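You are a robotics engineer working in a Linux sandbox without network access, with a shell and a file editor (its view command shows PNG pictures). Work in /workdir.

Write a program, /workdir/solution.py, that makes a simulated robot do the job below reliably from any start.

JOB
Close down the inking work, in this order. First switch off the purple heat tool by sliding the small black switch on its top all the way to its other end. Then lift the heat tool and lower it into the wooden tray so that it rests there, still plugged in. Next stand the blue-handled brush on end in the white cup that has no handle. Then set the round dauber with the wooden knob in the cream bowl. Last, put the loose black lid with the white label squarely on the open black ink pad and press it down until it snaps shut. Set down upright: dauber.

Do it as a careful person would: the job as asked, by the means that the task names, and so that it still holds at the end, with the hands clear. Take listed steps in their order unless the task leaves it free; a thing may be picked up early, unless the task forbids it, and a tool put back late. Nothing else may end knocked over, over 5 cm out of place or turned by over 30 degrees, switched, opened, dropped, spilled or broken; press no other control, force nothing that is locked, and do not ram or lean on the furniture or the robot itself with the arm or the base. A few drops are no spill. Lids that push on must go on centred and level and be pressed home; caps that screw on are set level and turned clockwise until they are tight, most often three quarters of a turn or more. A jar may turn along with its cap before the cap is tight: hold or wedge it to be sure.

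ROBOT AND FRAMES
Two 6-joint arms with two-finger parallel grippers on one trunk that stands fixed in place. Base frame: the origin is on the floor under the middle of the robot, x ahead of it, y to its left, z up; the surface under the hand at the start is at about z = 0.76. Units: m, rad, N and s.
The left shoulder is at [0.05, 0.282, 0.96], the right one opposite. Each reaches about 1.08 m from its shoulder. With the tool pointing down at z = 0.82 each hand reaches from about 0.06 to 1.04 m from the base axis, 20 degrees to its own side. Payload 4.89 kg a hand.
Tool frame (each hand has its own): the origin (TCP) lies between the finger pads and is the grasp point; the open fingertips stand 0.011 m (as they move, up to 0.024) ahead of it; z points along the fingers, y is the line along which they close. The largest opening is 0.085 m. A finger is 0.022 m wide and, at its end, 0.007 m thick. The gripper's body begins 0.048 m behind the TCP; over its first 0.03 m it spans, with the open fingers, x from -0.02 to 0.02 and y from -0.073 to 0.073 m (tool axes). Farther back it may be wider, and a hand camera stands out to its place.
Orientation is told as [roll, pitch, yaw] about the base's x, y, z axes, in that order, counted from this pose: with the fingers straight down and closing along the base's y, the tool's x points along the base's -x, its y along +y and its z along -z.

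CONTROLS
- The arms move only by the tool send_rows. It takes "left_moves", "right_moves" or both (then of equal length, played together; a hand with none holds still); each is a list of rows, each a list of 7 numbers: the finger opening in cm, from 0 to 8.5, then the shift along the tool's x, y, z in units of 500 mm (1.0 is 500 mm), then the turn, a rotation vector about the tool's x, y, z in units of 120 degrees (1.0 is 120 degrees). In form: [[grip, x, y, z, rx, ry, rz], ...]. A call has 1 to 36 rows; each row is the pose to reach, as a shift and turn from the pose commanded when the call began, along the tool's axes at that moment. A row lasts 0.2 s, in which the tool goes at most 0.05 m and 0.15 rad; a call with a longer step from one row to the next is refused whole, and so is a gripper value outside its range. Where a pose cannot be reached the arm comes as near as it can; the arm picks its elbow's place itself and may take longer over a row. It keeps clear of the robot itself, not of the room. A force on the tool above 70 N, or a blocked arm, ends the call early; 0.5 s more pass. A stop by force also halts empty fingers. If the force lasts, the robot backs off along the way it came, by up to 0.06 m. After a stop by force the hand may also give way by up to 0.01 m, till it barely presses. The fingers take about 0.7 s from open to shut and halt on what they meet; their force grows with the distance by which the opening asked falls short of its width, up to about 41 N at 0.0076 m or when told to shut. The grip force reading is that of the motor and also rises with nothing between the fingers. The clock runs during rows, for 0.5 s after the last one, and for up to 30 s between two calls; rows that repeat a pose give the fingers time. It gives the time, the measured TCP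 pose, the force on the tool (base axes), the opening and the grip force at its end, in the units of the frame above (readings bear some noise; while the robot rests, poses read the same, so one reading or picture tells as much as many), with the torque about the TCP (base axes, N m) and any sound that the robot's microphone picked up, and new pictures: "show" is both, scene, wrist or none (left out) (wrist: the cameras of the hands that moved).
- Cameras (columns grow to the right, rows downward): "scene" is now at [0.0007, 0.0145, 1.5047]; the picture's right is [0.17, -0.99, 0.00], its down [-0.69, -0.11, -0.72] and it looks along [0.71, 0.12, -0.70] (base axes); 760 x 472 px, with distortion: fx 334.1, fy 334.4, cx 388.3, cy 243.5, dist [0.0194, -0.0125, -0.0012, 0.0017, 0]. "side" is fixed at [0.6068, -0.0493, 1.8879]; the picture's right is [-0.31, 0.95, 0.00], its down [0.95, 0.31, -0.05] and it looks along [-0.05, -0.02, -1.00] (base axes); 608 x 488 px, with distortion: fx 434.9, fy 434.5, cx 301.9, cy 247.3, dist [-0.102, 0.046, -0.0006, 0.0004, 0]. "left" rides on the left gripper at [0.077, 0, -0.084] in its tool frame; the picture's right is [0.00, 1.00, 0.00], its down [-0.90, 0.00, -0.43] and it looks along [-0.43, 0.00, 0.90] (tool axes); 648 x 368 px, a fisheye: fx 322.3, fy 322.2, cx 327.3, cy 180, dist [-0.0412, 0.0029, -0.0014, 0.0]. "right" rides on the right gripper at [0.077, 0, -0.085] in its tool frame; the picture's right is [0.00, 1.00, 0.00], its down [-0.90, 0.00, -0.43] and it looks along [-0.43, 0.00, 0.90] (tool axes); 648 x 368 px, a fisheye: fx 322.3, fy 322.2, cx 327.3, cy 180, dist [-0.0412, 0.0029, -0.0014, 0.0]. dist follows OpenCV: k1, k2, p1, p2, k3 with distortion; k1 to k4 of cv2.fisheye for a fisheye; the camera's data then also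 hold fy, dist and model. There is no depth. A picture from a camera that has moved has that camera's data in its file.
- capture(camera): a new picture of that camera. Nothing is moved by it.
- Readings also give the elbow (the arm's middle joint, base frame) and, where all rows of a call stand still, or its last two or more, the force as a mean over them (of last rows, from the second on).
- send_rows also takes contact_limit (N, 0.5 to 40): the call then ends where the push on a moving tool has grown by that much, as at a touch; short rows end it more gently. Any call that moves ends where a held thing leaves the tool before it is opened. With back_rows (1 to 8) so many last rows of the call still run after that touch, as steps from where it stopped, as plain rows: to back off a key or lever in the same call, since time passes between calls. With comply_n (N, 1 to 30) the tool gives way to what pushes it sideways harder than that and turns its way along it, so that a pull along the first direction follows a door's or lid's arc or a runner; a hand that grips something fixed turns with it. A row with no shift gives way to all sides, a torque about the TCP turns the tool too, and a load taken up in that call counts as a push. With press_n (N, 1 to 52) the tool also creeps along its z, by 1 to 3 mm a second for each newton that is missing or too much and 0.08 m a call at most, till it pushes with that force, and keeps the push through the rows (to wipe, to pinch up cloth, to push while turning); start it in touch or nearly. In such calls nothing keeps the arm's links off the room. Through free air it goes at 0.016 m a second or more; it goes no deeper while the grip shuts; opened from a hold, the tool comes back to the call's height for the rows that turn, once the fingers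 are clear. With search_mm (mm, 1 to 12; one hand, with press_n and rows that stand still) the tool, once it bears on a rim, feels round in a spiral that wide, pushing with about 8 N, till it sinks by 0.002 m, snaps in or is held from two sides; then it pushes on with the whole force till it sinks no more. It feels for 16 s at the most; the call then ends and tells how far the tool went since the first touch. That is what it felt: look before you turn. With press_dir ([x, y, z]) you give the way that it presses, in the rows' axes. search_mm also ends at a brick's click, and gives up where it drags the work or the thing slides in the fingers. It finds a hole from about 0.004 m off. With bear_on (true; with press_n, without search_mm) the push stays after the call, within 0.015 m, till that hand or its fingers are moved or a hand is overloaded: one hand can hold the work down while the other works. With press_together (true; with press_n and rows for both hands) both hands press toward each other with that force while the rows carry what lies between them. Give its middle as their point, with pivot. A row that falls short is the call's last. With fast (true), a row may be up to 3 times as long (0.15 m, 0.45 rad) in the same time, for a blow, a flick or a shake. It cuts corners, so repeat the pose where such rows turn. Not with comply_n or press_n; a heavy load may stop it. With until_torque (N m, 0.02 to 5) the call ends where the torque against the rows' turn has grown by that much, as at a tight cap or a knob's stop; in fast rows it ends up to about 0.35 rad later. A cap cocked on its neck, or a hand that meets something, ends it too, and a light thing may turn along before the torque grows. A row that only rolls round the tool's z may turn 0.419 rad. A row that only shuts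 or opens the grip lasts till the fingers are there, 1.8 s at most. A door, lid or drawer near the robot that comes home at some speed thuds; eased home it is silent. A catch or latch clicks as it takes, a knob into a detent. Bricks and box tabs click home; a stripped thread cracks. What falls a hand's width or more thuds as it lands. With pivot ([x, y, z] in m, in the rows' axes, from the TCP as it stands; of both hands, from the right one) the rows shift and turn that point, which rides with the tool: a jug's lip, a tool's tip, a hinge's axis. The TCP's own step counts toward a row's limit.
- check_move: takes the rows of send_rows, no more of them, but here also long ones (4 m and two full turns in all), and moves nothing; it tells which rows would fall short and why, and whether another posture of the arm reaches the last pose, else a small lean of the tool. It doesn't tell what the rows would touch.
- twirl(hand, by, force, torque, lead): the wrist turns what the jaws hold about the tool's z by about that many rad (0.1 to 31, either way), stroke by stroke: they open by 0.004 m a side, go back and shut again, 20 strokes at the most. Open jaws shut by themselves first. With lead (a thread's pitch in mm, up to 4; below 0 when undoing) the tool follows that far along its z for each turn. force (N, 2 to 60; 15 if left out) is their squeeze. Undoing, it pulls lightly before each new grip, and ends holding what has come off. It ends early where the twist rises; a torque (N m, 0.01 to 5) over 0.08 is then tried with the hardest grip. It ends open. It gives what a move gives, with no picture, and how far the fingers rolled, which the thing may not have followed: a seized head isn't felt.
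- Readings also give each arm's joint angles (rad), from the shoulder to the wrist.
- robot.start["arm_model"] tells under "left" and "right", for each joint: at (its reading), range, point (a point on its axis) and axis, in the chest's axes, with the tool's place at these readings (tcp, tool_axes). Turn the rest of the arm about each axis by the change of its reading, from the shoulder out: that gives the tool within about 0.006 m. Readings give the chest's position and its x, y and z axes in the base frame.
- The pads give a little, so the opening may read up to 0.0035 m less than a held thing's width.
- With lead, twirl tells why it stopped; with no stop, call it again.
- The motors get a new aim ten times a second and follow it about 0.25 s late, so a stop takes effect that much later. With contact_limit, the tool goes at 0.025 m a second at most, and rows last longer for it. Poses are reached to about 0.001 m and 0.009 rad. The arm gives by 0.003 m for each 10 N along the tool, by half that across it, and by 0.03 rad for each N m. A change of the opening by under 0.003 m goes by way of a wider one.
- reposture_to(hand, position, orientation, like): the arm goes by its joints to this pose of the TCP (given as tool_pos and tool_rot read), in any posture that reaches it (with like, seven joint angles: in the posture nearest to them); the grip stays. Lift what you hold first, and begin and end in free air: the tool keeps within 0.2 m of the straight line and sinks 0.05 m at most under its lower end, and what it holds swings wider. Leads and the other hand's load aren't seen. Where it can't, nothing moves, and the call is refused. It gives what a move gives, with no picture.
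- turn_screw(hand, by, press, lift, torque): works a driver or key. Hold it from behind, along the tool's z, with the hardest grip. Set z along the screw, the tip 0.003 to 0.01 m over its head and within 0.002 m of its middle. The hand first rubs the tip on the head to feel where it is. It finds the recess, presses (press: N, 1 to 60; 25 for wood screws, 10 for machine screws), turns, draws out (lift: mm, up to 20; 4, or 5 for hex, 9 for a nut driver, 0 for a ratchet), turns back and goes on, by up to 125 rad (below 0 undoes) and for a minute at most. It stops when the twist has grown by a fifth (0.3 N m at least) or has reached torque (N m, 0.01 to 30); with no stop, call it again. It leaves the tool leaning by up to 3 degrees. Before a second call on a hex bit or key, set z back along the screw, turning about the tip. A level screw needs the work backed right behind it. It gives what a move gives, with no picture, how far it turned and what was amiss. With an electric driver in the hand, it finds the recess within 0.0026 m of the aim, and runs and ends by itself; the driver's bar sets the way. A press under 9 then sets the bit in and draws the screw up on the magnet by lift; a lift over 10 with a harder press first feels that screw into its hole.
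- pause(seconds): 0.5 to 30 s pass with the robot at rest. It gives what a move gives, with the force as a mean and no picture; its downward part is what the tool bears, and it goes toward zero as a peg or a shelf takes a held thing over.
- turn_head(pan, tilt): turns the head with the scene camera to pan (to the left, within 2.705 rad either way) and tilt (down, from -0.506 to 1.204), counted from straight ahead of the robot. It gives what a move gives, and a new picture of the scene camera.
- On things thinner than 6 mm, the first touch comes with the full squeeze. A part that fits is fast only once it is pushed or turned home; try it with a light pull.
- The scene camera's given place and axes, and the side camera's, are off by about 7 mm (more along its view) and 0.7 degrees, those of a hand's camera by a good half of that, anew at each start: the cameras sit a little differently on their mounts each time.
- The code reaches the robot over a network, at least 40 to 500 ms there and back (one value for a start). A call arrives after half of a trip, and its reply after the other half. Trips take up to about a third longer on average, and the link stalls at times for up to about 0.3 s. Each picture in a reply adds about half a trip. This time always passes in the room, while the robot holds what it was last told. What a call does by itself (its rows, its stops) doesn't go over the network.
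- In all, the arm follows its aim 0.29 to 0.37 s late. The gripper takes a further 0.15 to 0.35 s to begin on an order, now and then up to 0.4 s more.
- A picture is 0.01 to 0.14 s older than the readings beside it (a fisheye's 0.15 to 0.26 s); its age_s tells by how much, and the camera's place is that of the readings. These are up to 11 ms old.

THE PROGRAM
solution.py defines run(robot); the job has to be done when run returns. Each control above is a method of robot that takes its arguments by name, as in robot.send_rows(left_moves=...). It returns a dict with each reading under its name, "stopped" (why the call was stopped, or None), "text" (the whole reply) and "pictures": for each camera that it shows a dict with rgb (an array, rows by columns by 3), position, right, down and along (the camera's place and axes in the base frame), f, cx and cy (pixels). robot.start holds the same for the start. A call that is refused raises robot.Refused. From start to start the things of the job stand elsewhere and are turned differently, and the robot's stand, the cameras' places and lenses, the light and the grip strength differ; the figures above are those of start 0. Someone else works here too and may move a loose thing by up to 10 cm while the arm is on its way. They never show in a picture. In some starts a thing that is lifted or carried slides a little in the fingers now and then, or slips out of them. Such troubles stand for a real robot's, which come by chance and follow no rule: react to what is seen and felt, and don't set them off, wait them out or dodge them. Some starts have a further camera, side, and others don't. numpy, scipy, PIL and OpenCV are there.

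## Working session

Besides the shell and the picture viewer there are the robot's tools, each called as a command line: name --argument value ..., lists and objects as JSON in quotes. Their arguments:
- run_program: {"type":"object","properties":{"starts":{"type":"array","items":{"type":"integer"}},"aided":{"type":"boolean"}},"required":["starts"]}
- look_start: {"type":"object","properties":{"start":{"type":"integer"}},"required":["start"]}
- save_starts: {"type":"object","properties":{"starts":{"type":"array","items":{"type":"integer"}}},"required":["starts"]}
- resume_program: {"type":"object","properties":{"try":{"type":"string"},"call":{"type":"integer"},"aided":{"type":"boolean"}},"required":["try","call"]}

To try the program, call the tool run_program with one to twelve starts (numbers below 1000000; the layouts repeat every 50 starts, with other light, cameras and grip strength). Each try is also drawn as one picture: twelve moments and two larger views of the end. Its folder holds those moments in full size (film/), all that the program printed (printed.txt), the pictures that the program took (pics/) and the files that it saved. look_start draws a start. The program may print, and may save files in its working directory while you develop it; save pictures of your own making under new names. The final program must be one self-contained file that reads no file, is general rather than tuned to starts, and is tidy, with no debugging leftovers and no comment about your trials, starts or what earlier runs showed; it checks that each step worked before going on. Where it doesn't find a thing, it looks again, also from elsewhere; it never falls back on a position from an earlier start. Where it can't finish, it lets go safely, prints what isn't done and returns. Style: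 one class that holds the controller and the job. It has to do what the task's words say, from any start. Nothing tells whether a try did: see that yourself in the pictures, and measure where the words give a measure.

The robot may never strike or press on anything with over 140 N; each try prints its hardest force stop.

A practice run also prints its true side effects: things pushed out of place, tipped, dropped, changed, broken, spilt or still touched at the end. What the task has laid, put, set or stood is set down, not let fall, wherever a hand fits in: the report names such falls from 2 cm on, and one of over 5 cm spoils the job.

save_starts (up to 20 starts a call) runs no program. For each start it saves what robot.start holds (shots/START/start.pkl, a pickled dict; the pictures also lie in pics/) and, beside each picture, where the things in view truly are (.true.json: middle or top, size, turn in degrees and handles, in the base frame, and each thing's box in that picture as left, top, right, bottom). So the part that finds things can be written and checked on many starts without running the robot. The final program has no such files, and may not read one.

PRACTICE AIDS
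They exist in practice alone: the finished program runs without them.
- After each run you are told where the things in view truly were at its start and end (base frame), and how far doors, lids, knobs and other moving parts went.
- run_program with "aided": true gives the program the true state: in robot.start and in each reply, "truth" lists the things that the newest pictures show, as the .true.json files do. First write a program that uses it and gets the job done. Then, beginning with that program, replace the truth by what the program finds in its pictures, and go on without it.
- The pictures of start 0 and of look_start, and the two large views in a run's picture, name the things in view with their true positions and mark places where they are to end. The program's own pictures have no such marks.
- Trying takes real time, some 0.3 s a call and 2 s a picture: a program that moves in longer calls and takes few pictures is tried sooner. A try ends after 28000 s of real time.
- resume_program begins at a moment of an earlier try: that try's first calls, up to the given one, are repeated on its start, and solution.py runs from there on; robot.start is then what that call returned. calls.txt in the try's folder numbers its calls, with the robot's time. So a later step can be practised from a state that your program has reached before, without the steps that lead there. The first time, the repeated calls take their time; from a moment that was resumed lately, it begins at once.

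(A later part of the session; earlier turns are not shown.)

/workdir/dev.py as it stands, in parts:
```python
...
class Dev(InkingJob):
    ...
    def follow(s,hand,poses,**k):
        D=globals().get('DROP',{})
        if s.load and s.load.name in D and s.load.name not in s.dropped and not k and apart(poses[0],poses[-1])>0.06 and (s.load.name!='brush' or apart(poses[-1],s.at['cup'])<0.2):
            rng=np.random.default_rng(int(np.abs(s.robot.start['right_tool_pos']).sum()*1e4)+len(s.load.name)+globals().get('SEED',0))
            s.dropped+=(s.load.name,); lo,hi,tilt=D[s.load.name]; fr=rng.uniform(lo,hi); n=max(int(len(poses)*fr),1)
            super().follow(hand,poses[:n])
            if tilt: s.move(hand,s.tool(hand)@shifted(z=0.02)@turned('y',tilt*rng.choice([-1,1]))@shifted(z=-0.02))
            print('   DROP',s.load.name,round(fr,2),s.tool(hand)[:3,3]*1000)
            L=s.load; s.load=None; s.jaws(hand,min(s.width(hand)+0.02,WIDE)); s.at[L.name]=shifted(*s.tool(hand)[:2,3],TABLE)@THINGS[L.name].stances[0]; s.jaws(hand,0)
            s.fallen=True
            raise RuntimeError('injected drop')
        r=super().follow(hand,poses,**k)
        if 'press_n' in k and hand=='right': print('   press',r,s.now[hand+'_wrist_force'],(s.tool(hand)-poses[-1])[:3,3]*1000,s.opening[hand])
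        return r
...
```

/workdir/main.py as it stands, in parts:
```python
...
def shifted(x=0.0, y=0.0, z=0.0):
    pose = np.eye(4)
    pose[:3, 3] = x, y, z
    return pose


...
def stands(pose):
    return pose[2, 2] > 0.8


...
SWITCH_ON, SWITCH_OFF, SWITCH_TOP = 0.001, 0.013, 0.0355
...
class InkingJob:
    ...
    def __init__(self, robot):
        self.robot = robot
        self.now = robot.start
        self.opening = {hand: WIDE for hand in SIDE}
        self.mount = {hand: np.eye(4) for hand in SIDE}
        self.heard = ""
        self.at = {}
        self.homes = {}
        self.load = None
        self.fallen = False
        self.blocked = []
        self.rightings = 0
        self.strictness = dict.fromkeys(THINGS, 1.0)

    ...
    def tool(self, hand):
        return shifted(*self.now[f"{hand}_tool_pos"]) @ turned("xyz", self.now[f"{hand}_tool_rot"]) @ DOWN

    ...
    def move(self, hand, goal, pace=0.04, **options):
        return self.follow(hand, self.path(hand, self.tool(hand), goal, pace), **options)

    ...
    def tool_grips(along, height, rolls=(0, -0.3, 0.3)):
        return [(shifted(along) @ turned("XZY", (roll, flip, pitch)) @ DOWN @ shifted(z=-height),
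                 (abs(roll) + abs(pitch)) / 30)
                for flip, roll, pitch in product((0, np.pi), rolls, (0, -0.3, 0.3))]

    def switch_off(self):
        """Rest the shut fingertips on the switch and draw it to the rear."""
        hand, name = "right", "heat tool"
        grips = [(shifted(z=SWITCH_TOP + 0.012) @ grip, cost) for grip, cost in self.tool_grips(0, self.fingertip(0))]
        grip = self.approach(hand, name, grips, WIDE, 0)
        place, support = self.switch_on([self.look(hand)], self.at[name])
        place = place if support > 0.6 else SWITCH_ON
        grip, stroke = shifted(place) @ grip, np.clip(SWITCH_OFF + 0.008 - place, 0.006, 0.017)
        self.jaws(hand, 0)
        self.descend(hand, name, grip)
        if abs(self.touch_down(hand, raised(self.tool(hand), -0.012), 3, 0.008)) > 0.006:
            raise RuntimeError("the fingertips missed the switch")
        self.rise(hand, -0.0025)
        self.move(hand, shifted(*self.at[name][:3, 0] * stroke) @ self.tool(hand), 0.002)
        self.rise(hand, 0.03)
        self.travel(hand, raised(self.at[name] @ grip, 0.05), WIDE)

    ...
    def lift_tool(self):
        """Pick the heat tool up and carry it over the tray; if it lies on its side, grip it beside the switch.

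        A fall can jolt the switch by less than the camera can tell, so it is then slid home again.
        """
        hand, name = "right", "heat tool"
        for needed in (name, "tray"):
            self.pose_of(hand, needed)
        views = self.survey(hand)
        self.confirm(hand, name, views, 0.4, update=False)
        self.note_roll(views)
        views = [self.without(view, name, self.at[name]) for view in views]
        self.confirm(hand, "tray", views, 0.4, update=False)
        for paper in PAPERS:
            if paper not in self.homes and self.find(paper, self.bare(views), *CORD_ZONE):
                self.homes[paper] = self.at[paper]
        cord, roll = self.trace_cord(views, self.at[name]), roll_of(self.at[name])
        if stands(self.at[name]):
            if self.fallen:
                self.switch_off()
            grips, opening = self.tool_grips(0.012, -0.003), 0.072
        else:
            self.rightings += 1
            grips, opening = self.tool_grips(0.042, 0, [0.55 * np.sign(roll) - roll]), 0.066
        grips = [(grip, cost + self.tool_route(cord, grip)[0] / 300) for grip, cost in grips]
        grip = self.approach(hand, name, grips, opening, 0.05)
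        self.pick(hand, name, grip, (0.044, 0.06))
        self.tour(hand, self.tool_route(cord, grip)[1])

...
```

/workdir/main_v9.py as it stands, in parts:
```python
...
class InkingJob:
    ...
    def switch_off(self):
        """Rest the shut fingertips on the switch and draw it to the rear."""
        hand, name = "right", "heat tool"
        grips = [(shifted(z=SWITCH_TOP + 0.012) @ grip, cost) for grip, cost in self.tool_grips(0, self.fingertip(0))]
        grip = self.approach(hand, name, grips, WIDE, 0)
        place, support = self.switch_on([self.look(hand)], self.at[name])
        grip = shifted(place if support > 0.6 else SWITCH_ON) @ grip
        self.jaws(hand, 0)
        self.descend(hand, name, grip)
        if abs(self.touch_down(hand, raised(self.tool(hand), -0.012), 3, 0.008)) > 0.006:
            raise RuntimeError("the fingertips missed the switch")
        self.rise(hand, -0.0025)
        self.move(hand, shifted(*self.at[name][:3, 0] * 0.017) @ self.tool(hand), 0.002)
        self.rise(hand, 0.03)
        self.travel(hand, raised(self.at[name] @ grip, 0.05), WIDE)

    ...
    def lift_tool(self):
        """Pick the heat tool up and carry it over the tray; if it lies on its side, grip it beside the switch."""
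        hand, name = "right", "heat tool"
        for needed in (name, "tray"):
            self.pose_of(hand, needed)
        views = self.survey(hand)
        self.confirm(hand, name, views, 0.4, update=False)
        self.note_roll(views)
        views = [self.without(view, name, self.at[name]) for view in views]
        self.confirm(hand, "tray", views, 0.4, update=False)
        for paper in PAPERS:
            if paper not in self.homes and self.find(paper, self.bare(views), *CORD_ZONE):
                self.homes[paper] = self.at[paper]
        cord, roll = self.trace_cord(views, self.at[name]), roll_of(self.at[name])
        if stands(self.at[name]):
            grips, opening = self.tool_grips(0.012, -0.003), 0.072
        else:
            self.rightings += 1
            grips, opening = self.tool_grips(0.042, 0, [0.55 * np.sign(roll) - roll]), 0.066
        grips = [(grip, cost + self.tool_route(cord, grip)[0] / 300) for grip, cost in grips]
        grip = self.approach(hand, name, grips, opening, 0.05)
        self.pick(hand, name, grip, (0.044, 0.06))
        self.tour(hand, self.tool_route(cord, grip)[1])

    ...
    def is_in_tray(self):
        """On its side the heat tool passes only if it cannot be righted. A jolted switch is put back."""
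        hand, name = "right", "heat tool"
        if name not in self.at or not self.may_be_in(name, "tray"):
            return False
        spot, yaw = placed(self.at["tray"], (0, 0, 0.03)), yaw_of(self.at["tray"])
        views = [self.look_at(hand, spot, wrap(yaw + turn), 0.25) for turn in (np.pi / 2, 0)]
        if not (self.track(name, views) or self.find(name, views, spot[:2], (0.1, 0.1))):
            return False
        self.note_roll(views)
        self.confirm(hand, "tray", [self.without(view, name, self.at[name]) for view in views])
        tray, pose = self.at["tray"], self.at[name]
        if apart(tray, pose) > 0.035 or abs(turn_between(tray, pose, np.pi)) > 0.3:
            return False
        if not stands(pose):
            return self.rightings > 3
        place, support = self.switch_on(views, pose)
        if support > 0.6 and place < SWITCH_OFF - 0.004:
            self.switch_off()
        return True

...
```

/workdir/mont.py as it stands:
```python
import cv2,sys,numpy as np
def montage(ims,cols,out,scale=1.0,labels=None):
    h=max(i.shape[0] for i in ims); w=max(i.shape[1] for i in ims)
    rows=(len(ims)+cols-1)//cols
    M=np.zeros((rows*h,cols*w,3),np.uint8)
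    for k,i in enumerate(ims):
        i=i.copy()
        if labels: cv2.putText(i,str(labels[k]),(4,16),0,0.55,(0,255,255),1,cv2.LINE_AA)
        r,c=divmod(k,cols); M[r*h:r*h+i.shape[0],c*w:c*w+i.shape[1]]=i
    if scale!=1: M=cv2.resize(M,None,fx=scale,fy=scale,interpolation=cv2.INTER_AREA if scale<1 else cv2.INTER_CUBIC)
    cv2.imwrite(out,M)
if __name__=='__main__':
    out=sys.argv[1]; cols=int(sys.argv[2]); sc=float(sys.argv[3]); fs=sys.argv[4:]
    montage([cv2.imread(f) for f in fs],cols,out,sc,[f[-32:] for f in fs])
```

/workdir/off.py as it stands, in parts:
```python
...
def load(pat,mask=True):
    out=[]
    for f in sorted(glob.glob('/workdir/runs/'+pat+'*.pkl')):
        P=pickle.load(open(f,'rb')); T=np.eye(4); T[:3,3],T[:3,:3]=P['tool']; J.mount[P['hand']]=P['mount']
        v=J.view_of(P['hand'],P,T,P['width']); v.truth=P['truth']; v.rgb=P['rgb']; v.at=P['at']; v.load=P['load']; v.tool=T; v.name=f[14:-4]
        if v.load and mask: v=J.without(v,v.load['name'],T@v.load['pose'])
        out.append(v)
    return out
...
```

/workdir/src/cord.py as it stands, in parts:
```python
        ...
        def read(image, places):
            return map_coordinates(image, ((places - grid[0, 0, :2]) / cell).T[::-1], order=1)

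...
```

run_program --starts '[93,88,86,91,62,75]' --aided true

```text
start 93: the program ran to its end; ended at 3216 s after 1672 calls; force stops 0; side effects: dauber tipped; picture: runs/055_start93/film.png
truly, at the start (base frame, m): heat tool switch middle [0.819, -0.263, 0.82], slid to 0.012 (shut 0.0, open 0.012); heat tool middle [0.82, -0.264, 0.788], turned 131.0 degrees; tray for finished cards middle [0.511, -0.171, 0.772], turned -21.0 degrees; wash brush middle [0.501, 0.04, 0.765], turned 2.0 degrees; rinsing cup middle [0.629, 0.136, 0.8], turned -152.0 degrees; ink dauber middle [0.86, 0.191, 0.814], turned -90.0 degrees; dye bowl middle [0.586, 0.418, 0.782], turned -80.0 degrees; black ink pad middle [0.86, 0.191, 0.771], turned -74.0 degrees; white tag middle [0.74, -0.26, 0.76], turned -96.0 degrees; heat tool cord middle [0.6, -0.375, 0.769]; kraft backing card middle [0.735, -0.4, 0.76], turned -86.0 degrees; ink pad lid middle [0.77, -0.04, 0.766], turned -90.0 degrees; square acrylic block middle [0.752, 0.178, 0.77], turned -77.0 degrees; long lettering stamp middle [0.752, 0.178, 0.764], turned 103.0 degrees; heat tool plug middle [0.895, -0.473, 0.835], turned 180.0 degrees; wooden stamp middle [0.95, -0.145, 0.772], turned -10.0 degrees
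truly, at the end (base frame, m): heat tool switch middle [0.516, -0.17, 0.827], slid to 0.0002 (shut 0.0, open 0.012); heat tool middle [0.504, -0.167, 0.795], turned -20.0 degrees; tray for finished cards middle [0.511, -0.171, 0.772], turned -21.0 degrees; wash brush middle [0.645, 0.118, 0.838], turned 140.0 degrees; rinsing cup middle [0.629, 0.136, 0.8], turned -154.0 degrees; ink dauber middle [0.548, 0.397, 0.801], turned -69.0 degrees; dye bowl middle [0.567, 0.418, 0.782], turned -81.0 degrees; black ink pad middle [0.86, 0.192, 0.771], turned -73.0 degrees; heat tool cord middle [0.607, -0.434, 0.766]
truly, parts that move: heat tool switch slides from 0 (shut) to 12 (open) mm: 12 at the start, -0 to 12 on the way, 0.2 at the end

start 88: the program ran to its end; ended at 799 s after 403 calls; force stops 0; side effects: heat tool was dropped, not set down; heat tool was let fall 5 cm into its place; ink dauber was let fall 5 cm into its place; picture: runs/055_start88/film.png
truly, at the start (base frame, m): heat tool switch middle [0.811, -0.221, 0.82], slid to 0.012 (shut 0.0, open 0.012); heat tool middle [0.812, -0.221, 0.788], turned 178.0 degrees; tray for finished cards middle [0.571, -0.195, 0.773], turned -4.0 degrees; wash brush middle [0.435, 0.057, 0.765], turned 112.0 degrees; rinsing cup middle [0.577, -0.059, 0.8], turned -171.0 degrees; ink dauber middle [0.81, 0.191, 0.814], turned -90.0 degrees; dye bowl middle [0.531, 0.302, 0.782], turned 125.0 degrees; black ink pad middle [0.81, 0.191, 0.771], turned -74.0 degrees; white tag middle [0.69, -0.26, 0.76], turned -96.0 degrees; square acrylic block middle [0.702, 0.178, 0.77], turned -77.0 degrees; kraft backing card middle [0.685, -0.4, 0.76], turned -86.0 degrees; heat tool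 cord middle [0.583, -0.415, 0.765]; long lettering stamp middle [0.702, 0.178, 0.764], turned 103.0 degrees; ink pad lid middle [0.72, -0.04, 0.766], turned -90.0 degrees; heat tool plug middle [0.845, -0.473, 0.835], turned 180.0 degrees; wooden stamp middle [0.9, -0.145, 0.772], turned -10.0 degrees
truly, at the end (base frame, m): heat tool switch middle [0.564, -0.194, 0.826], slid to -0.0 (shut 0.0, open 0.012); heat tool middle [0.577, -0.194, 0.795], turned 177.0 degrees; tray for finished cards middle [0.571, -0.194, 0.773], turned -3.0 degrees; wash brush middle [0.577, -0.082, 0.838], turned -87.0 degrees; rinsing cup middle [0.577, -0.058, 0.8], turned -171.0 degrees; ink dauber middle [0.531, 0.303, 0.802], turned -90.0 degrees; dye bowl middle [0.531, 0.303, 0.782], turned 126.0 degrees; black ink pad middle [0.81, 0.191, 0.771], turned -74.0 degrees; square acrylic block middle [0.702, 0.178, 0.77], turned -77.0 degrees; long lettering stamp middle [0.702, 0.178, 0.764], turned 103.0 degrees; pink ledger card middle [0.766, 0.383, 0.763], turned -82.0 degrees; scrap paper sheet middle [0.806, 0.422, 0.763]; white tag middle [0.69, -0.258, 0.76], turned -96.0 degrees; kraft backing card middle [0.685, -0.4, 0.76], turned -86.0 degrees; heat tool cord middle [0.511, -0.432, 0.765]; small monogram stamp middle [0.878, 0.151, 0.764], turned -106.0 degrees
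truly, parts that move: heat tool switch slides from 0 (shut) to 12 (open) mm: 12 at the start, -0 to 12 on the way, -0 at the end

start 86: the program ran to its end; ended at 579 s after 317 calls; force stops 0; side effects: ink dauber was let fall 5 cm into its place; picture: runs/055_start86/film.png
truly, at the start (base frame, m): heat tool switch middle [0.728, -0.293, 0.82], slid to 0.012 (shut 0.0, open 0.012); heat tool middle [0.728, -0.292, 0.788], turned -92.0 degrees; tray for finished cards middle [0.481, -0.25, 0.772], turned 19.0 degrees; wash brush middle [0.379, -0.016, 0.765], turned -57.0 degrees; rinsing cup middle [0.538, -0.078, 0.8], turned -137.0 degrees; ink dauber middle [0.759, 0.141, 0.814], turned -90.0 degrees; dye bowl middle [0.388, 0.219, 0.782], turned -79.0 degrees; black ink pad middle [0.759, 0.141, 0.771], turned -74.0 degrees; heat tool plug middle [0.795, -0.523, 0.835], turned 180.0 degrees; kraft backing card middle [0.635, -0.45, 0.76], turned -86.0 degrees; heat tool cord middle [0.554, -0.495, 0.765]; white tag middle [0.64, -0.31, 0.76], turned -96.0 degrees; square acrylic block middle [0.652, 0.129, 0.77], turned -77.0 degrees; long lettering stamp middle [0.652, 0.129, 0.764], turned 103.0 degrees; task lamp plug middle [0.905, -0.523, 0.835], turned 180.0 degrees; pink ledger card middle [0.715, 0.333, 0.763], turned -82.0 degrees
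truly, at the end (base frame, m): heat tool switch middle [0.482, -0.254, 0.829], slid to 0.0 (shut 0.0, open 0.012); heat tool middle [0.469, -0.254, 0.797], turned 20.0 degrees; tray for finished cards middle [0.475, -0.251, 0.772], turned 20.0 degrees; wash brush middle [0.531, -0.101, 0.839], turned -104.0 degrees; rinsing cup middle [0.538, -0.078, 0.8], turned -136.0 degrees; ink dauber middle [0.387, 0.217, 0.802], turned -97.0 degrees; dye bowl middle [0.389, 0.218, 0.782], turned -78.0 degrees; black ink pad middle [0.76, 0.141, 0.771], turned -74.0 degrees; square acrylic block middle [0.652, 0.129, 0.77], turned -77.0 degrees; long lettering stamp middle [0.652, 0.129, 0.764], turned 103.0 degrees; white tag middle [0.64, -0.31, 0.76], turned -96.0 degrees; pink ledger card middle [0.715, 0.333, 0.763], turned -82.0 degrees; ink pad lid middle [0.67, -0.09, 0.766], turned -90.0 degrees; kraft backing card middle [0.635, -0.45, 0.76], turned -86.0 degrees; heat tool cord middle [0.472, -0.399, 0.768]; heat tool plug middle [0.795, -0.523, 0.835], turned 180.0 degrees
truly, parts that move: heat tool switch slides from 0 (shut) to 12 (open) mm: 12 at the start, -0 to 12 on the way, 0 at the end

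start 91: the program ran to its end; ended at 775 s after 442 calls; force stops 0; side effects: heat tool was dropped, not set down; heat tool was let fall 6 cm into its place; picture: runs/055_start91/film.png
truly, at the start (base frame, m): heat tool switch middle [0.789, -0.22, 0.82], slid to 0.012 (shut 0.0, open 0.012); heat tool middle [0.789, -0.219, 0.788], turned -96.0 degrees; tray for finished cards middle [0.534, -0.133, 0.772], turned 156.0 degrees; wash brush middle [0.482, 0.105, 0.765], turned 118.0 degrees; rinsing cup middle [0.598, 0.121, 0.8], turned -85.0 degrees; ink dauber middle [0.86, 0.241, 0.814], turned -90.0 degrees; dye bowl middle [0.498, 0.317, 0.782], turned 64.0 degrees; black ink pad middle [0.86, 0.241, 0.771], turned -74.0 degrees; square acrylic block middle [0.752, 0.228, 0.77], turned -77.0 degrees; long lettering stamp middle [0.752, 0.228, 0.764], turned 103.0 degrees; pink ledger card middle [0.816, 0.433, 0.763], turned -82.0 degrees; scrap paper sheet middle [0.856, 0.472, 0.763]; heat tool cord middle [0.64, -0.404, 0.765]; white tag middle [0.74, -0.21, 0.76], turned -96.0 degrees; kraft backing card middle [0.735, -0.351, 0.76], turned -86.0 degrees
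truly, at the end (base frame, m): heat tool switch middle [0.561, -0.109, 0.826], slid to -0.0 (shut 0.0, open 0.012); heat tool middle [0.55, -0.102, 0.794], turned -31.0 degrees; tray for finished cards middle [0.543, -0.135, 0.772], turned 155.0 degrees; wash brush middle [0.626, 0.128, 0.852], turned 14.0 degrees; rinsing cup middle [0.598, 0.121, 0.8], turned -85.0 degrees; ink dauber middle [0.497, 0.318, 0.802], turned -90.0 degrees; dye bowl middle [0.498, 0.318, 0.782], turned 64.0 degrees; black ink pad middle [0.86, 0.241, 0.771], turned -74.0 degrees; square acrylic block middle [0.752, 0.228, 0.77], turned -77.0 degrees; long lettering stamp middle [0.752, 0.228, 0.764], turned 103.0 degrees; heat tool cord middle [0.635, -0.363, 0.765]; pink ledger card middle [0.816, 0.433, 0.763], turned -82.0 degrees; white tag middle [0.74, -0.21, 0.76], turned -96.0 degrees; kraft backing card middle [0.735, -0.351, 0.76], turned -86.0 degrees; scrap paper sheet middle [0.856, 0.472, 0.763]; heat tool plug middle [0.895, -0.423, 0.835], turned 180.0 degrees
truly, parts that move: heat tool switch slides from 0 (shut) to 12 (open) mm: 12 at the start, -0 to 12 on the way, -0 at the end

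start 62: the program ran to its end; ended at 713 s after 403 calls; force stops 0; side effects: none; picture: runs/055_start62/film.png
truly, at the start (base frame, m): heat tool switch middle [0.76, -0.326, 0.82], slid to 0.012 (shut 0.0, open 0.012); heat tool middle [0.76, -0.325, 0.788], turned -102.0 degrees; tray for finished cards middle [0.486, -0.184, 0.772], turned -14.0 degrees; wash brush middle [0.45, 0.189, 0.765], turned 10.0 degrees; rinsing cup middle [0.583, 0.032, 0.8], turned -96.0 degrees; ink dauber middle [0.81, 0.191, 0.814], turned -90.0 degrees; dye bowl middle [0.586, 0.38, 0.782], turned -22.0 degrees; black ink pad middle [0.81, 0.191, 0.771], turned -74.0 degrees; white tag middle [0.69, -0.26, 0.76], turned -96.0 degrees; square acrylic block middle [0.702, 0.178, 0.77], turned -77.0 degrees; heat tool cord middle [0.59, -0.466, 0.765]; kraft backing card middle [0.685, -0.4, 0.76], turned -86.0 degrees; long lettering stamp middle [0.702, 0.178, 0.764], turned 103.0 degrees
truly, at the end (base frame, m): heat tool switch middle [0.48, -0.177, 0.826], slid to -0.0 (shut 0.0, open 0.012); heat tool middle [0.493, -0.18, 0.794], turned 168.0 degrees; tray for finished cards middle [0.485, -0.183, 0.772], turned -14.0 degrees; wash brush middle [0.597, 0.057, 0.851], turned 60.0 degrees; rinsing cup middle [0.583, 0.032, 0.8], turned -96.0 degrees; ink dauber middle [0.585, 0.379, 0.802], turned -84.0 degrees; dye bowl middle [0.586, 0.38, 0.782], turned -22.0 degrees; black ink pad middle [0.81, 0.19, 0.771], turned -74.0 degrees; pink ledger card middle [0.766, 0.383, 0.763], turned -82.0 degrees; scrap paper sheet middle [0.806, 0.422, 0.763]; square acrylic block middle [0.702, 0.178, 0.77], turned -77.0 degrees; long lettering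 stamp middle [0.702, 0.178, 0.764], turned 103.0 degrees; craft mat middle [0.899, 0.416, 0.761], turned -90.0 degrees; white tag middle [0.683, -0.265, 0.76], turned -97.0 degrees; heat tool cord middle [0.49, -0.265, 0.777]; kraft backing card middle [0.685, -0.4, 0.76], turned -86.0 degrees
truly, parts that move: heat tool switch slides from 0 (shut) to 12 (open) mm: 12 at the start, -0 to 12 on the way, -0 at the end

start 75: the program ran to its end; ended at 501 s after 317 calls; force stops 0; side effects: heat tool was let fall 5 cm into its place; picture: runs/055_start75/film.png
truly, at the start (base frame, m): heat tool switch middle [0.744, -0.215, 0.82], slid to 0.012 (shut 0.0, open 0.012); heat tool middle [0.744, -0.216, 0.788], turned 86.0 degrees; tray for finished cards middle [0.489, -0.166, 0.772], turned 162.0 degrees; wash brush middle [0.415, 0.058, 0.765], turned -59.0 degrees; rinsing cup middle [0.601, 0.005, 0.8], turned 58.0 degrees; ink dauber middle [0.81, 0.191, 0.814], turned -90.0 degrees; dye bowl middle [0.537, 0.216, 0.782], turned 79.0 degrees; black ink pad middle [0.81, 0.191, 0.771], turned -74.0 degrees; square acrylic block middle [0.702, 0.178, 0.77], turned -77.0 degrees; long lettering stamp middle [0.702, 0.178, 0.764], turned 103.0 degrees; white tag middle [0.69, -0.26, 0.76], turned -96.0 degrees; ink pad lid middle [0.72, -0.04, 0.766], turned -90.0 degrees; heat tool cord middle [0.664, -0.356, 0.765]
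truly, at the end (base frame, m): heat tool switch middle [0.5, -0.168, 0.826], slid to -0.0 (shut 0.0, open 0.012); heat tool middle [0.488, -0.164, 0.794], turned -18.0 degrees; tray for finished cards middle [0.495, -0.166, 0.772], turned 163.0 degrees; wash brush middle [0.581, -0.016, 0.85], turned -134.0 degrees; rinsing cup middle [0.601, 0.005, 0.8], turned 58.0 degrees; ink dauber middle [0.538, 0.217, 0.802], turned -89.0 degrees; dye bowl middle [0.537, 0.217, 0.782], turned 79.0 degrees; black ink pad middle [0.81, 0.19, 0.771], turned -74.0 degrees; square acrylic block middle [0.702, 0.178, 0.77], turned -77.0 degrees; long lettering stamp middle [0.702, 0.178, 0.764], turned 103.0 degrees; pink ledger card middle [0.766, 0.383, 0.763], turned -82.0 degrees; ink pad lid middle [0.72, -0.04, 0.766], turned -90.0 degrees; white tag middle [0.691, -0.258, 0.76], turned -96.0 degrees; scrap paper sheet middle [0.806, 0.422, 0.763]; small monogram stamp middle [0.878, 0.151, 0.764], turned -106.0 degrees; kraft backing card middle [0.685, -0.4, 0.76], turned -86.0 degrees
truly, parts that move: heat tool switch slides from 0 (shut) to 12 (open) mm: 12 at the start, -0 to 12 on the way, -0 at the end
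```

```bash
cd /workdir && cp main_v9.py solution.py; for d in runs/055_*; do echo == $d; grep -E "Trouble|DROP|MOVED|STOP|SWITCH NOW|RESULT|Error|touch|(track|find) .* False" $d/log.txt | cut -c1-150 | head -48; done
```

```text
== runs/055_start62
   touch 0.6 True
   SWITCH NOW heat tool switch c 55 0.012 -> -0.0
RESULT switch_off True
   DROPIN heat tool
Trouble: injected drop.
   27 c120 is_in_tray-look_at track heat tool False 0.14 err [ 55.7   0.2 -13. ] 30.1 tilt 56
   touch 1.6 True
   MOVED white tag [0.69, -0.26, 0.76] -96.0 -> [0.684, -0.265, 0.76] -96.0 0
   touch 5.2 True
   MOVED heat tool [0.494, -0.177, 0.799] 168.0 -> [0.493, -0.18, 0.794] 168.0 0
   SWITCH NOW heat tool switch c 280 0.0 -> 0.0001
   touch -4.3 True
   SWITCH NOW heat tool switch c 282 0.0001 -> -0.0
RESULT stow_tool True
   DROPIN brush
Trouble: injected drop.
   touch 2.2 True
RESULT stand_brush True
   DROPIN dauber
Trouble: injected drop.
   touch 0.2 True
RESULT set_dauber True
== runs/055_start75
   touch 0.2 True
   SWITCH NOW heat tool switch c 58 0.012 -> -0.0
RESULT switch_off True
   DROPIN heat tool
Trouble: injected drop.
   26 c118 is_in_tray-look_at track heat tool False 0.53 err [-2.9 -1.  -7. ] -0.2 tilt 0
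   touch -0.6 True
   MOVED heat tool [0.486, -0.163, 0.795] -1.0 -> [0.491, -0.162, 0.795] -1.0 1
   MOVED tray for finished cards [0.491, -0.166, 0.772] 162.0 -> [0.496, -0.166, 0.772] 163.0 0
   touch 2.6 True
RESULT stow_tool True
   DROPIN brush
Trouble: injected drop.
   touch 2.5 True
RESULT stand_brush True
   DROPIN dauber
Trouble: injected drop.
   touch 0.1 True
RESULT set_dauber True
== runs/055_start86
   touch -0.3 True
   SWITCH NOW heat tool switch c 58 0.012 -> -0.0
RESULT switch_off True
   DROPIN heat tool
Trouble: injected drop.
   26 c117 is_in_tray-look_at track heat tool False 0.18 err [-6.6  7.1 -7. ] 142.0 tilt 0
   touch 1.1 True
   SWITCH NOW heat tool switch c 146 0.0 -> 0.0001
   SWITCH NOW heat tool switch c 147 0.0001 -> -0.0
   touch -1.0 True
RESULT stow_tool True
   DROPIN brush
Trouble: injected drop.
   touch -1.3 True
RESULT stand_brush True
   DROPIN dauber
Trouble: injected drop.
   touch 0.2 True
RESULT set_dauber True
== runs/055_start88
   touch 0.5 True
   SWITCH NOW heat tool switch c 55 0.012 -> 0.0119
   SWITCH NOW heat tool switch c 56 0.0119 -> -0.0
RESULT switch_off True
   DROPIN heat tool
   SWITCH NOW heat tool switch c 109 0.0 -> 0.0011
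Trouble: injected drop.
   26 c116 is_in_tray-look_at track heat tool False 0.2 err [ -2.7 -33.   -8. ] 164.6 tilt 6
   touch 1.9 True
   SWITCH NOW heat tool switch c 143 0.0011 -> 0.0009
   SWITCH NOW heat tool switch c 144 0.0009 -> -0.0
Trouble: something is in the way.
   SWITCH NOW heat tool switch c 189 0.0 -> 0.0001
   touch 2.1 True
   SWITCH NOW heat tool switch c 191 0.0001 -> -0.0
Trouble: something is in the way.
   SWITCH NOW heat tool switch c 236 0.0 -> 0.0001
   touch 1.9 True
   SWITCH NOW heat tool switch c 237 0.0001 -> 0.0002
   SWITCH NOW heat tool switch c 238 0.0002 -> -0.0
   touch -0.1 True
RESULT stow_tool True
   DROPIN brush
Trouble: injected drop.
   touch 0.0 True
RESULT stand_brush True
   DROPIN dauber
Trouble: injected drop.
   touch 0.1 True
RESULT set_dauber True
== runs/055_start91
   touch 0.5 True
   SWITCH NOW heat tool switch c 56 0.012 -> -0.0
RESULT switch_off True
   DROPIN heat tool
   MOVED tray for finished cards [0.534, -0.133, 0.772] 156.0 -> [0.535, -0.129, 0.772] 155.0 0
Trouble: injected drop.
   26 c117 is_in_tray-look_at track heat tool False 0.16 err [ -2.6 -39.3  -7. ] 32.0 tilt 2
   touch -1.3 True
Trouble: something is in the way.
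   touch -2.3 True
Trouble: something is in the way.
   SWITCH NOW heat tool switch c 237 -0.0 -> 0.0003
   touch -2.3 True
   SWITCH NOW heat tool switch c 238 0.0003 -> 0.0004
   SWITCH NOW heat tool switch c 239 0.0004 -> -0.0
Trouble: something is in the way.
   SWITCH NOW heat tool switch c 281 -0.0 -> 0.0002
   touch -2.5 True
   SWITCH NOW heat tool switch c 282 0.0002 -> 0.0005
   SWITCH NOW heat tool switch c 283 0.0005 -> -0.0
Trouble: something is in the way.
RESULT stow_tool True
   MOVED wash brush [0.482, 0.105, 0.765] 118.0 -> [0.495, 0.171, 0.765] 122.0 9
   77 c311 pick-descend track brush False 0.06 err [-14.3 -67.2   0. ] -5.5 tilt 9
Trouble: the brush was not seen at its place.
   DROPIN brush
Trouble: injected drop.
   touch -7.4 True
RESULT stand_brush True
   DROPIN dauber
Trouble: injected drop.
   touch 0.1 True
RESULT set_dauber True
== runs/055_start93
   touch 0.3 True
   SWITCH NOW heat tool switch c 56 0.012 -> -0.0
RESULT switch_off True
   DROPIN heat tool
Trouble: injected drop.
   26 c117 is_in_tray-look_at track heat tool False 0.16 err [ 25.7  -0.2 -10. ] 21.0 tilt 10
   touch 3.4 True
   SWITCH NOW heat tool switch c 145 0.0 -> 0.0002
   MOVED heat tool [0.497, -0.168, 0.797] -22.0 -> [0.503, -0.168, 0.795] -22.0 5
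   touch 0.9 True
RESULT stow_tool True
   MOVED wash brush [0.501, 0.04, 0.765] 2.0 -> [0.567, 0.052, 0.765] 1.0 9
   43 c203 pick-descend track brush False 0.14 err [-63.5 -13.5   0. ] 10.8 tilt 9
Trouble: the brush was not seen at its place.
   DROPIN brush
Trouble: injected drop.
   MOVED wash brush [0.651, 0.131, 0.838] 162.0 -> [0.649, 0.125, 0.838] 152.0 109
   55 c251 lift_brush-approach track brush False 0.04 err [ -8.3   8.2 -73. ] -152.0 tilt 109
   58 c260 find_near-look_at find brush False 0.15 
   65 c282 find_near-look_at find brush False 0.27 
   68 c291 find_near-look_at find brush False 0.27 
   71 c300 find_near-look_at find brush False 0.24 
   78 c323 find_near-look_at find brush False 0.26 
   81 c332 find_near-look_at find brush False 0.25 
   84 c341 find_near-look_at find brush False 0.29 
Trouble: the brush is not to be seen.
   93 c370 find_near-look_at find brush False 0.27 
   100 c393 find_near-look_at find brush False 0.25 
   103 c402 find_near-look_at find brush False 0.26 
Trouble: the brush is not to be seen.
   112 c431 find_near-look_at find brush False 0.27 
   115 c440 find_near-look_at find brush False 0.25 
   122 c463 find_near-look_at find brush False 0.29 
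   125 c472 find_near-look_at find brush False 0.23 
Trouble: the brush is not to be seen.
   134 c501 find_near-look_at find brush False 0.27 
   137 c510 find_near-look_at find brush False 0.26 
   144 c533 find_near-look_at find brush False 0.24 
   147 c542 find_near-look_at find brush False 0.25 
Trouble: the brush is not to be seen.
   156 c571 find_near-look_at find brush False 0.26 
   159 c580 find_near-look_at find brush False 0.28 
   162 c589 find_near-look_at find brush False 0.29 
   169 c612 find_near-look_at find brush False 0.27 
   172 c621 find_near-look_at find brush False 0.27 
   175 c630 find_near-look_at find brush False 0.3 
Trouble: the brush is not to be seen.
   184 c659 find_near-look_at find brush False 0.26 
```

```bash
cd /workdir && d=runs/055_start93; grep -vE "find brush False|Trouble: the brush is not to be seen" $d/log.txt | sed -n '/DROPIN brush/,$p' | cut -c1-150 | awk 'NR<=95'
```

```text
   DROPIN brush
Trouble: injected drop.
   54 c248 is_in_cup-look_at track cup True 0.9 err [-0.2 -0.3  0. ] 0.0 tilt 0
   54 c248 is_in_cup-look_at best brush 0.42 err [ 0.3 -2.3 -8.1] 11.5 tilt 83
   MOVED wash brush [0.651, 0.131, 0.838] 162.0 -> [0.649, 0.125, 0.838] 152.0 109
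   55 c251 lift_brush-approach track brush False 0.04 err [ -8.3   8.2 -73. ] -152.0 tilt 109
   86 c348 is_in_cup-look_at track cup True 0.88 err [ 0.3 -0.4  0. ] 0.0 tilt 0
   86 c348 is_in_cup-look_at best brush 0.38 err [ 3.8  1.  -7.8] -11.0 tilt 110
   105 c409 is_in_cup-look_at track cup True 0.89 err [ 0.  -0.1  0. ] 0.0 tilt 0
   105 c409 is_in_cup-look_at best brush 0.4 err [ 1.3 -1.7 -4.4] 4.7 tilt 110
   127 c479 is_in_cup-look_at track cup True 0.89 err [-0.  -0.3  0. ] 0.0 tilt 0
   127 c479 is_in_cup-look_at best brush 0.42 err [ 3.3  0.9 -7.7] -10.6 tilt 110
   149 c549 is_in_cup-look_at track cup True 0.89 err [ 0.1 -0.2  0. ] 0.0 tilt 0
   149 c549 is_in_cup-look_at best brush 0.4 err [ 3.5  1.3 -8.1] -10.6 tilt 110
   177 c637 is_in_cup-look_at track cup True 0.9 err [ 0.1 -0.2  0. ] 0.0 tilt 0
   177 c637 is_in_cup-look_at best brush 0.4 err [ 3.5  1.3 -7.5] -10.8 tilt 110
   199 c707 is_in_cup-look_at track cup True 0.89 err [ 0.2 -0.2  0. ] 0.0 tilt 0
   199 c707 is_in_cup-look_at best brush 0.41 err [ 3.5 -2.3 -6.1] 4.8 tilt 110
   221 c777 is_in_cup-look_at track cup True 0.89 err [ 0.1 -0.1  0. ] 0.0 tilt 0
   221 c777 is_in_cup-look_at best brush 0.41 err [ 3.7  1.  -9. ] -9.8 tilt 110
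   246 c856 is_in_cup-look_at track cup True 0.9 err [ 0.1 -0.1  0. ] 0.0 tilt 0
   246 c856 is_in_cup-look_at best brush 0.4 err [ 1.6 -1.9 -3.5] 4.7 tilt 110
   271 c935 is_in_cup-look_at track cup True 0.9 err [ 0.1 -0.1  0. ] 0.0 tilt 0
   271 c935 is_in_cup-look_at best brush 0.41 err [ 2.8 -2.6 -1.6] 5.1 tilt 110
   296 c1014 is_in_cup-look_at track cup True 0.87 err [ 0.2 -0.1  0. ] 0.0 tilt 0
   296 c1014 is_in_cup-look_at best brush 0.4 err [ 1.5 -1.9 -3. ] 4.6 tilt 110
   MOVED wash brush [0.648, 0.123, 0.838] 150.0 -> [0.645, 0.118, 0.838] 140.0 119
   318 c1084 is_in_cup-look_at track cup True 0.9 err [-0.  -0.3  0. ] 0.0 tilt 0
   318 c1084 is_in_cup-look_at best brush 0.8 err [ 0.8  0.2 -5.3] -0.2 tilt 119
   319 c1087 lift_brush-approach track brush True 0.69 err [ 4.1 -2.  -5.3] -0.3 tilt 119
   320 c1090 pick-descend track brush True 0.81 err [ 5.4 -3.1 -5.3] -0.9 tilt 119
   321 c1093 pick-descend track brush False 0.62 err [ 22.1 -14.6  -5.3] 1.2 tilt 119
   352 c1191 is_in_cup-look_at track cup True 0.9 err [ 0.1 -0.1  0. ] 0.0 tilt 0
   352 c1191 is_in_cup-look_at best brush 0.8 err [ 0.7  0.2 -5.4] -0.1 tilt 119
RESULT stand_brush True
STEP set_dauber call 1191 t 2278.7
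   353 c1194 set_dauber-approach track dauber True 0.75 err [-0.9 -0.4  0.4] 0.0 tilt 0
   354 c1197 pick-descend track dauber True 0.72 err [-1.5 -0.1  0.4] 0.0 tilt 0
   355 c1200 pick-descend track dauber True 0.66 err [-1.7 -0.2  0.4] 0.0 tilt 0
   356 c1209 set_dauber-bring load dauber  err [-1.  -0.8 -0.5] 0.0 tilt 2 w 33.1
   356 c1209 set_dauber-bring track bowl True 1.0 err [-0.  -0.  -0.5] 0.0 tilt 0
   DROPIN dauber
Trouble: injected drop.
   357 c1216 is_in_bowl-look_at track bowl True 0.9 err [-0.1  0.  -0.5] 0.0 tilt 0
   357 c1216 is_in_bowl-look_at best dauber 0.34 err [-5.2 -6.4  0. ] 0.0 tilt 43
   358 c1219 set_dauber-approach track dauber False 0.27 err [-41.2  -9.3  12. ] 0.0 tilt 43
   361 c1228 find_near-look_at find dauber True 0.58 err [15.3  5.3 -4.4] 0.0 tilt 43
Trouble: the dauber was not seen at its place.
   362 c1231 is_in_bowl-look_at track bowl True 0.85 err [-0.   0.  -0.5] 0.0 tilt 0
   362 c1231 is_in_bowl-look_at best dauber 0.32 err [-5.3 -6.2  0. ] 0.0 tilt 43
   363 c1234 set_dauber-approach track dauber False 0.55 err [15.4  6.2 -4.4] 0.0 tilt 43
   366 c1243 find_near-look_at find dauber True 0.55 err [13.7  5.  -3.7] 0.0 tilt 43
Trouble: the dauber was not seen at its place.
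   367 c1246 is_in_bowl-look_at track bowl True 0.84 err [ 0.2  0.  -0.5] 0.0 tilt 0
   367 c1246 is_in_bowl-look_at best dauber 0.33 err [-31.3  -8.6   0. ] 0.0 tilt 43
   368 c1249 set_dauber-approach track dauber True 0.57 err [12.5  5.1 -3.7] 0.0 tilt 43
   369 c1252 pick-descend track dauber True 0.47 err [11.4  5.6 -3.7] 0.0 tilt 43
   MOVED ink dauber [0.618, 0.43, 0.802] -82.0 -> [0.608, 0.435, 0.802] -73.0 43
   MOVED dye bowl [0.586, 0.418, 0.782] -80.0 -> [0.577, 0.421, 0.782] -80.0 0
Trouble: something is in the way.
   370 c1257 is_in_bowl-look_at track bowl True 0.85 err [-0.1  0.6 -0.5] 0.0 tilt 0
   370 c1257 is_in_bowl-look_at best dauber 0.3 err [-28.9 -11.5   0. ] 0.0 tilt 43
   371 c1260 set_dauber-approach track dauber True 0.47 err [12.5  6.4 -3.7] 0.0 tilt 43
   372 c1263 pick-descend track dauber True 0.35 err [12.2  5.  -3.7] 0.0 tilt 43
Trouble: something is in the way.
   373 c1268 is_in_bowl-look_at track bowl True 0.87 err [-0.1  0.3 -0.5] 0.0 tilt 0
   373 c1268 is_in_bowl-look_at best dauber 0.32 err [-31.1  -9.8   0. ] 0.0 tilt 43
   374 c1271 set_dauber-approach track dauber True 0.39 err [12.2  8.1 -3.7] 0.0 tilt 43
   375 c1274 pick-descend track dauber False 0.12 err [15.5  1.6 -3.7] 0.0 tilt 43
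   378 c1284 find_near-look_at find dauber True 0.59 err [12.   7.2 -3.6] 0.0 tilt 43
Trouble: the dauber was not seen at its place.
   379 c1287 is_in_bowl-look_at track bowl True 0.85 err [-0.2  0.2 -0.5] 0.0 tilt 0
   379 c1287 is_in_bowl-look_at best dauber 0.32 err [-12.   -8.4   0. ] 0.0 tilt 43
   380 c1290 set_dauber-approach track dauber True 0.4 err [11.6  7.5 -3.6] 0.0 tilt 43
   381 c1293 pick-descend track dauber True 0.29 err [11.2  9.6 -3.6] 0.0 tilt 43
Trouble: something is in the way.
   382 c1298 is_in_bowl-look_at track bowl True 0.84 err [-0.1  0.5 -0.5] 0.0 tilt 0
   382 c1298 is_in_bowl-look_at best dauber 0.31 err [-11.4  -7.8   0. ] 0.0 tilt 43
   383 c1301 set_dauber-approach track dauber True 0.52 err [10.9  7.5 -3.6] 0.0 tilt 43
   384 c1304 pick-descend track dauber True 0.39 err [ 9.1  6.9 -3.6] 0.0 tilt 43
   MOVED ink dauber [0.61, 0.434, 0.802] -71.0 -> [0.556, 0.402, 0.803] -71.0 38
   MOVED dye bowl [0.578, 0.422, 0.782] -81.0 -> [0.567, 0.418, 0.782] -81.0 0
Trouble: something is in the way.
   MOVED ink dauber [0.556, 0.402, 0.803] -71.0 -> [0.548, 0.397, 0.801] -69.0 49
   385 c1309 is_in_bowl-look_at track bowl False 0.93 err [-0.5  0.5 -0.5] 0.0 tilt 0
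   388 c1318 find_near-look_at find bowl True 0.93 err [-0.2  0.2 -0.5] 0.0 tilt 0
Trouble: the bowl was not seen at its place.
   389 c1321 set_dauber-approach track dauber False 0.05 err [74.6 48.  -2.6] 0.0 tilt 49
   392 c1330 find_near-look_at find dauber True 0.58 err [-12.7 -11.   -5. ] 0.0 tilt 49
Trouble: the dauber was not seen at its place.
   393 c1333 is_in_bowl-look_at track bowl True 0.94 err [-0.7  0.2 -0.5] 0.0 tilt 0
   393 c1333 is_in_bowl-look_at best dauber 0.34 err [ 3.8 11.2  1. ] 0.0 tilt 49
   394 c1336 set_dauber-approach track dauber False 0.32 err [-14.1 -11.9  -5. ] 0.0 tilt 49
   397 c1345 find_near-look_at find dauber False 0.46 
Trouble: it is out of the left hand's reach.
```

```bash
cd /workdir && cp main_v9.py main.py && python - <<'E'
s=open('main.py').read()
def rep(a,b):
    global s
    assert s.count(a)==1,(s.count(a),a)
    s=s.replace(a,b)
rep("""        self.load = None
        self.blocked = []
""","""        self.load = None
        self.jolted = set()
        self.blocked = []
""")
rep("""                self.load = None
                raise RuntimeError(f"the {name} slipped""","""                self.load = None
                self.jolted.add(name)
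                raise RuntimeError(f"the {name} slipped""")
rep("""        grip = shifted(place if support > 0.6 else SWITCH_ON) @ grip
""","""        place = place if support > 0.6 else SWITCH_ON
        grip, stroke = shifted(place) @ grip, np.clip(SWITCH_OFF + 0.008 - place, 0.006, 0.017)
""")
rep("""        self.move(hand, shifted(*self.at[name][:3, 0] * 0.017) @ self.tool(hand), 0.002)
""","""        self.move(hand, shifted(*self.at[name][:3, 0] * stroke) @ self.tool(hand), 0.002)
        self.jolted.discard(name)
""")
rep('''        """Pick the heat tool up and carry it over the tray; if it lies on its side, grip it beside the switch."""
''','''        """Pick the heat tool up and carry it over the tray; if it lies on its side, grip it beside the switch.

        A fall can jolt the switch by less than the camera can tell, so it is then slid home again.
        """
''')
rep("""        if stands(self.at[name]):
            grips, opening = self.tool_grips(0.012""","""        if stands(self.at[name]):
            if name in self.jolted:
                self.switch_off()
            grips, opening = self.tool_grips(0.012""")
rep("""        if support > 0.6 and place < SWITCH_OFF - 0.004:
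""","""        if name in self.jolted or (support > 0.6 and place < SWITCH_OFF - 0.004):
""")
open('main.py','w').write(s)
s=open('dev.py').read()
s=s.replace("s.fallen=True","s.jolted.add(L.name)")
open('dev.py','w').write(s)
E
cat off.py; ls runs/055_start93/*.pkl | grep -E "/(53|54|85|86|357|361|393)_"; python - <<'E'
import pickle,glob,cv2
from mont import montage
ims=[]
for n in (53,54,357,393):
    P=pickle.load(open(glob.glob(f'/workdir/runs/055_start93/{n}_*.pkl')[0],'rb')); ims.append(P['rgb'][...,::-1])
montage(ims,2,'/workdir/v/a.png',1.0,[53,54,357,393])
E
```

```text
import glob,pickle,time,sys
exec(compile(open('/workdir/main.py').read(),'main','exec'))
from mont import montage
N={'heat tool':'heat tool','tray':'tray for finished cards','brush':'wash brush','cup':'rinsing cup','dauber':'ink dauber','bowl':'dye bowl','pad':'black ink pad','lid':'ink pad lid','card':'kraft backing card','tag':'white tag'}
CZ={'dauber':0.035,'lid':0.0065,'cup':0.04,'bowl':0.0215,'tray':0.0125,'pad':0.0085,'heat tool':-0.002,'brush':0,'card':0,'tag':0}
J=InkingJob(SimpleNamespace(start={}))
def load(pat,mask=True):
    out=[]
    for f in sorted(glob.glob('/workdir/runs/'+pat+'*.pkl')):
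        P=pickle.load(open(f,'rb')); T=np.eye(4); T[:3,3],T[:3,:3]=P['tool']; J.mount[P['hand']]=P['mount']
        v=J.view_of(P['hand'],P,T,P['width']); v.truth=P['truth']; v.rgb=P['rgb']; v.at=P['at']; v.load=P['load']; v.tool=T; v.name=f[14:-4]
        if v.load and mask: v=J.without(v,v.load['name'],T@v.load['pose'])
        out.append(v)
    return out
def err(v,name,p):
    t=v.truth[N[name]]; per=THINGS[name].period; dy=(yaw_of(p)-np.radians(t['yaw'])+per/2)%per-per/2 if per else 0
    return f"{(placed(p,(0,0,CZ[name]))-t['centre'])*1000} yaw {np.degrees(dy):.1f} tilt {np.degrees(np.arccos(min(1,p[2,2]))):.0f}/{t['tilt']}"
def draw(v,items):
    im=v.rgb[...,::-1].copy(); im[v.clear==0]=im[v.clear==0]//2+np.uint8([60,0,0])
    for name,p in items:
        for r in J.edges(v,THINGS[name].parts,p,2.0):
            u=J.project(v,r[:3]); cv2.circle(im,(int(u[0]*16),int(u[1]*16)),20,(0,255,0) if r[6]>0.5 and abs(r[5])<1.5 else (0,0,255),-1,cv2.LINE_AA,4)
    return im
def show(rows,cols=3,sc=0.8): montage([draw(v,it) for v,it in rows],cols,'/workdir/v/a.png',sc,[v.name[-36:] for v,_ in rows])
np.set_printoptions(precision=1,suppress=True,linewidth=200)
runs/055_start93/357_is_in_bowl-look_at.pkl
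runs/055_start93/361_find_near-look_at.pkl
runs/055_start93/393_is_in_bowl-look_at.pkl
runs/055_start93/53_is_in_cup-look_at.pkl
runs/055_start93/54_is_in_cup-look_at.pkl
runs/055_start93/85_is_in_cup-look_at.pkl
runs/055_start93/86_is_in_cup-look_at.pkl
```

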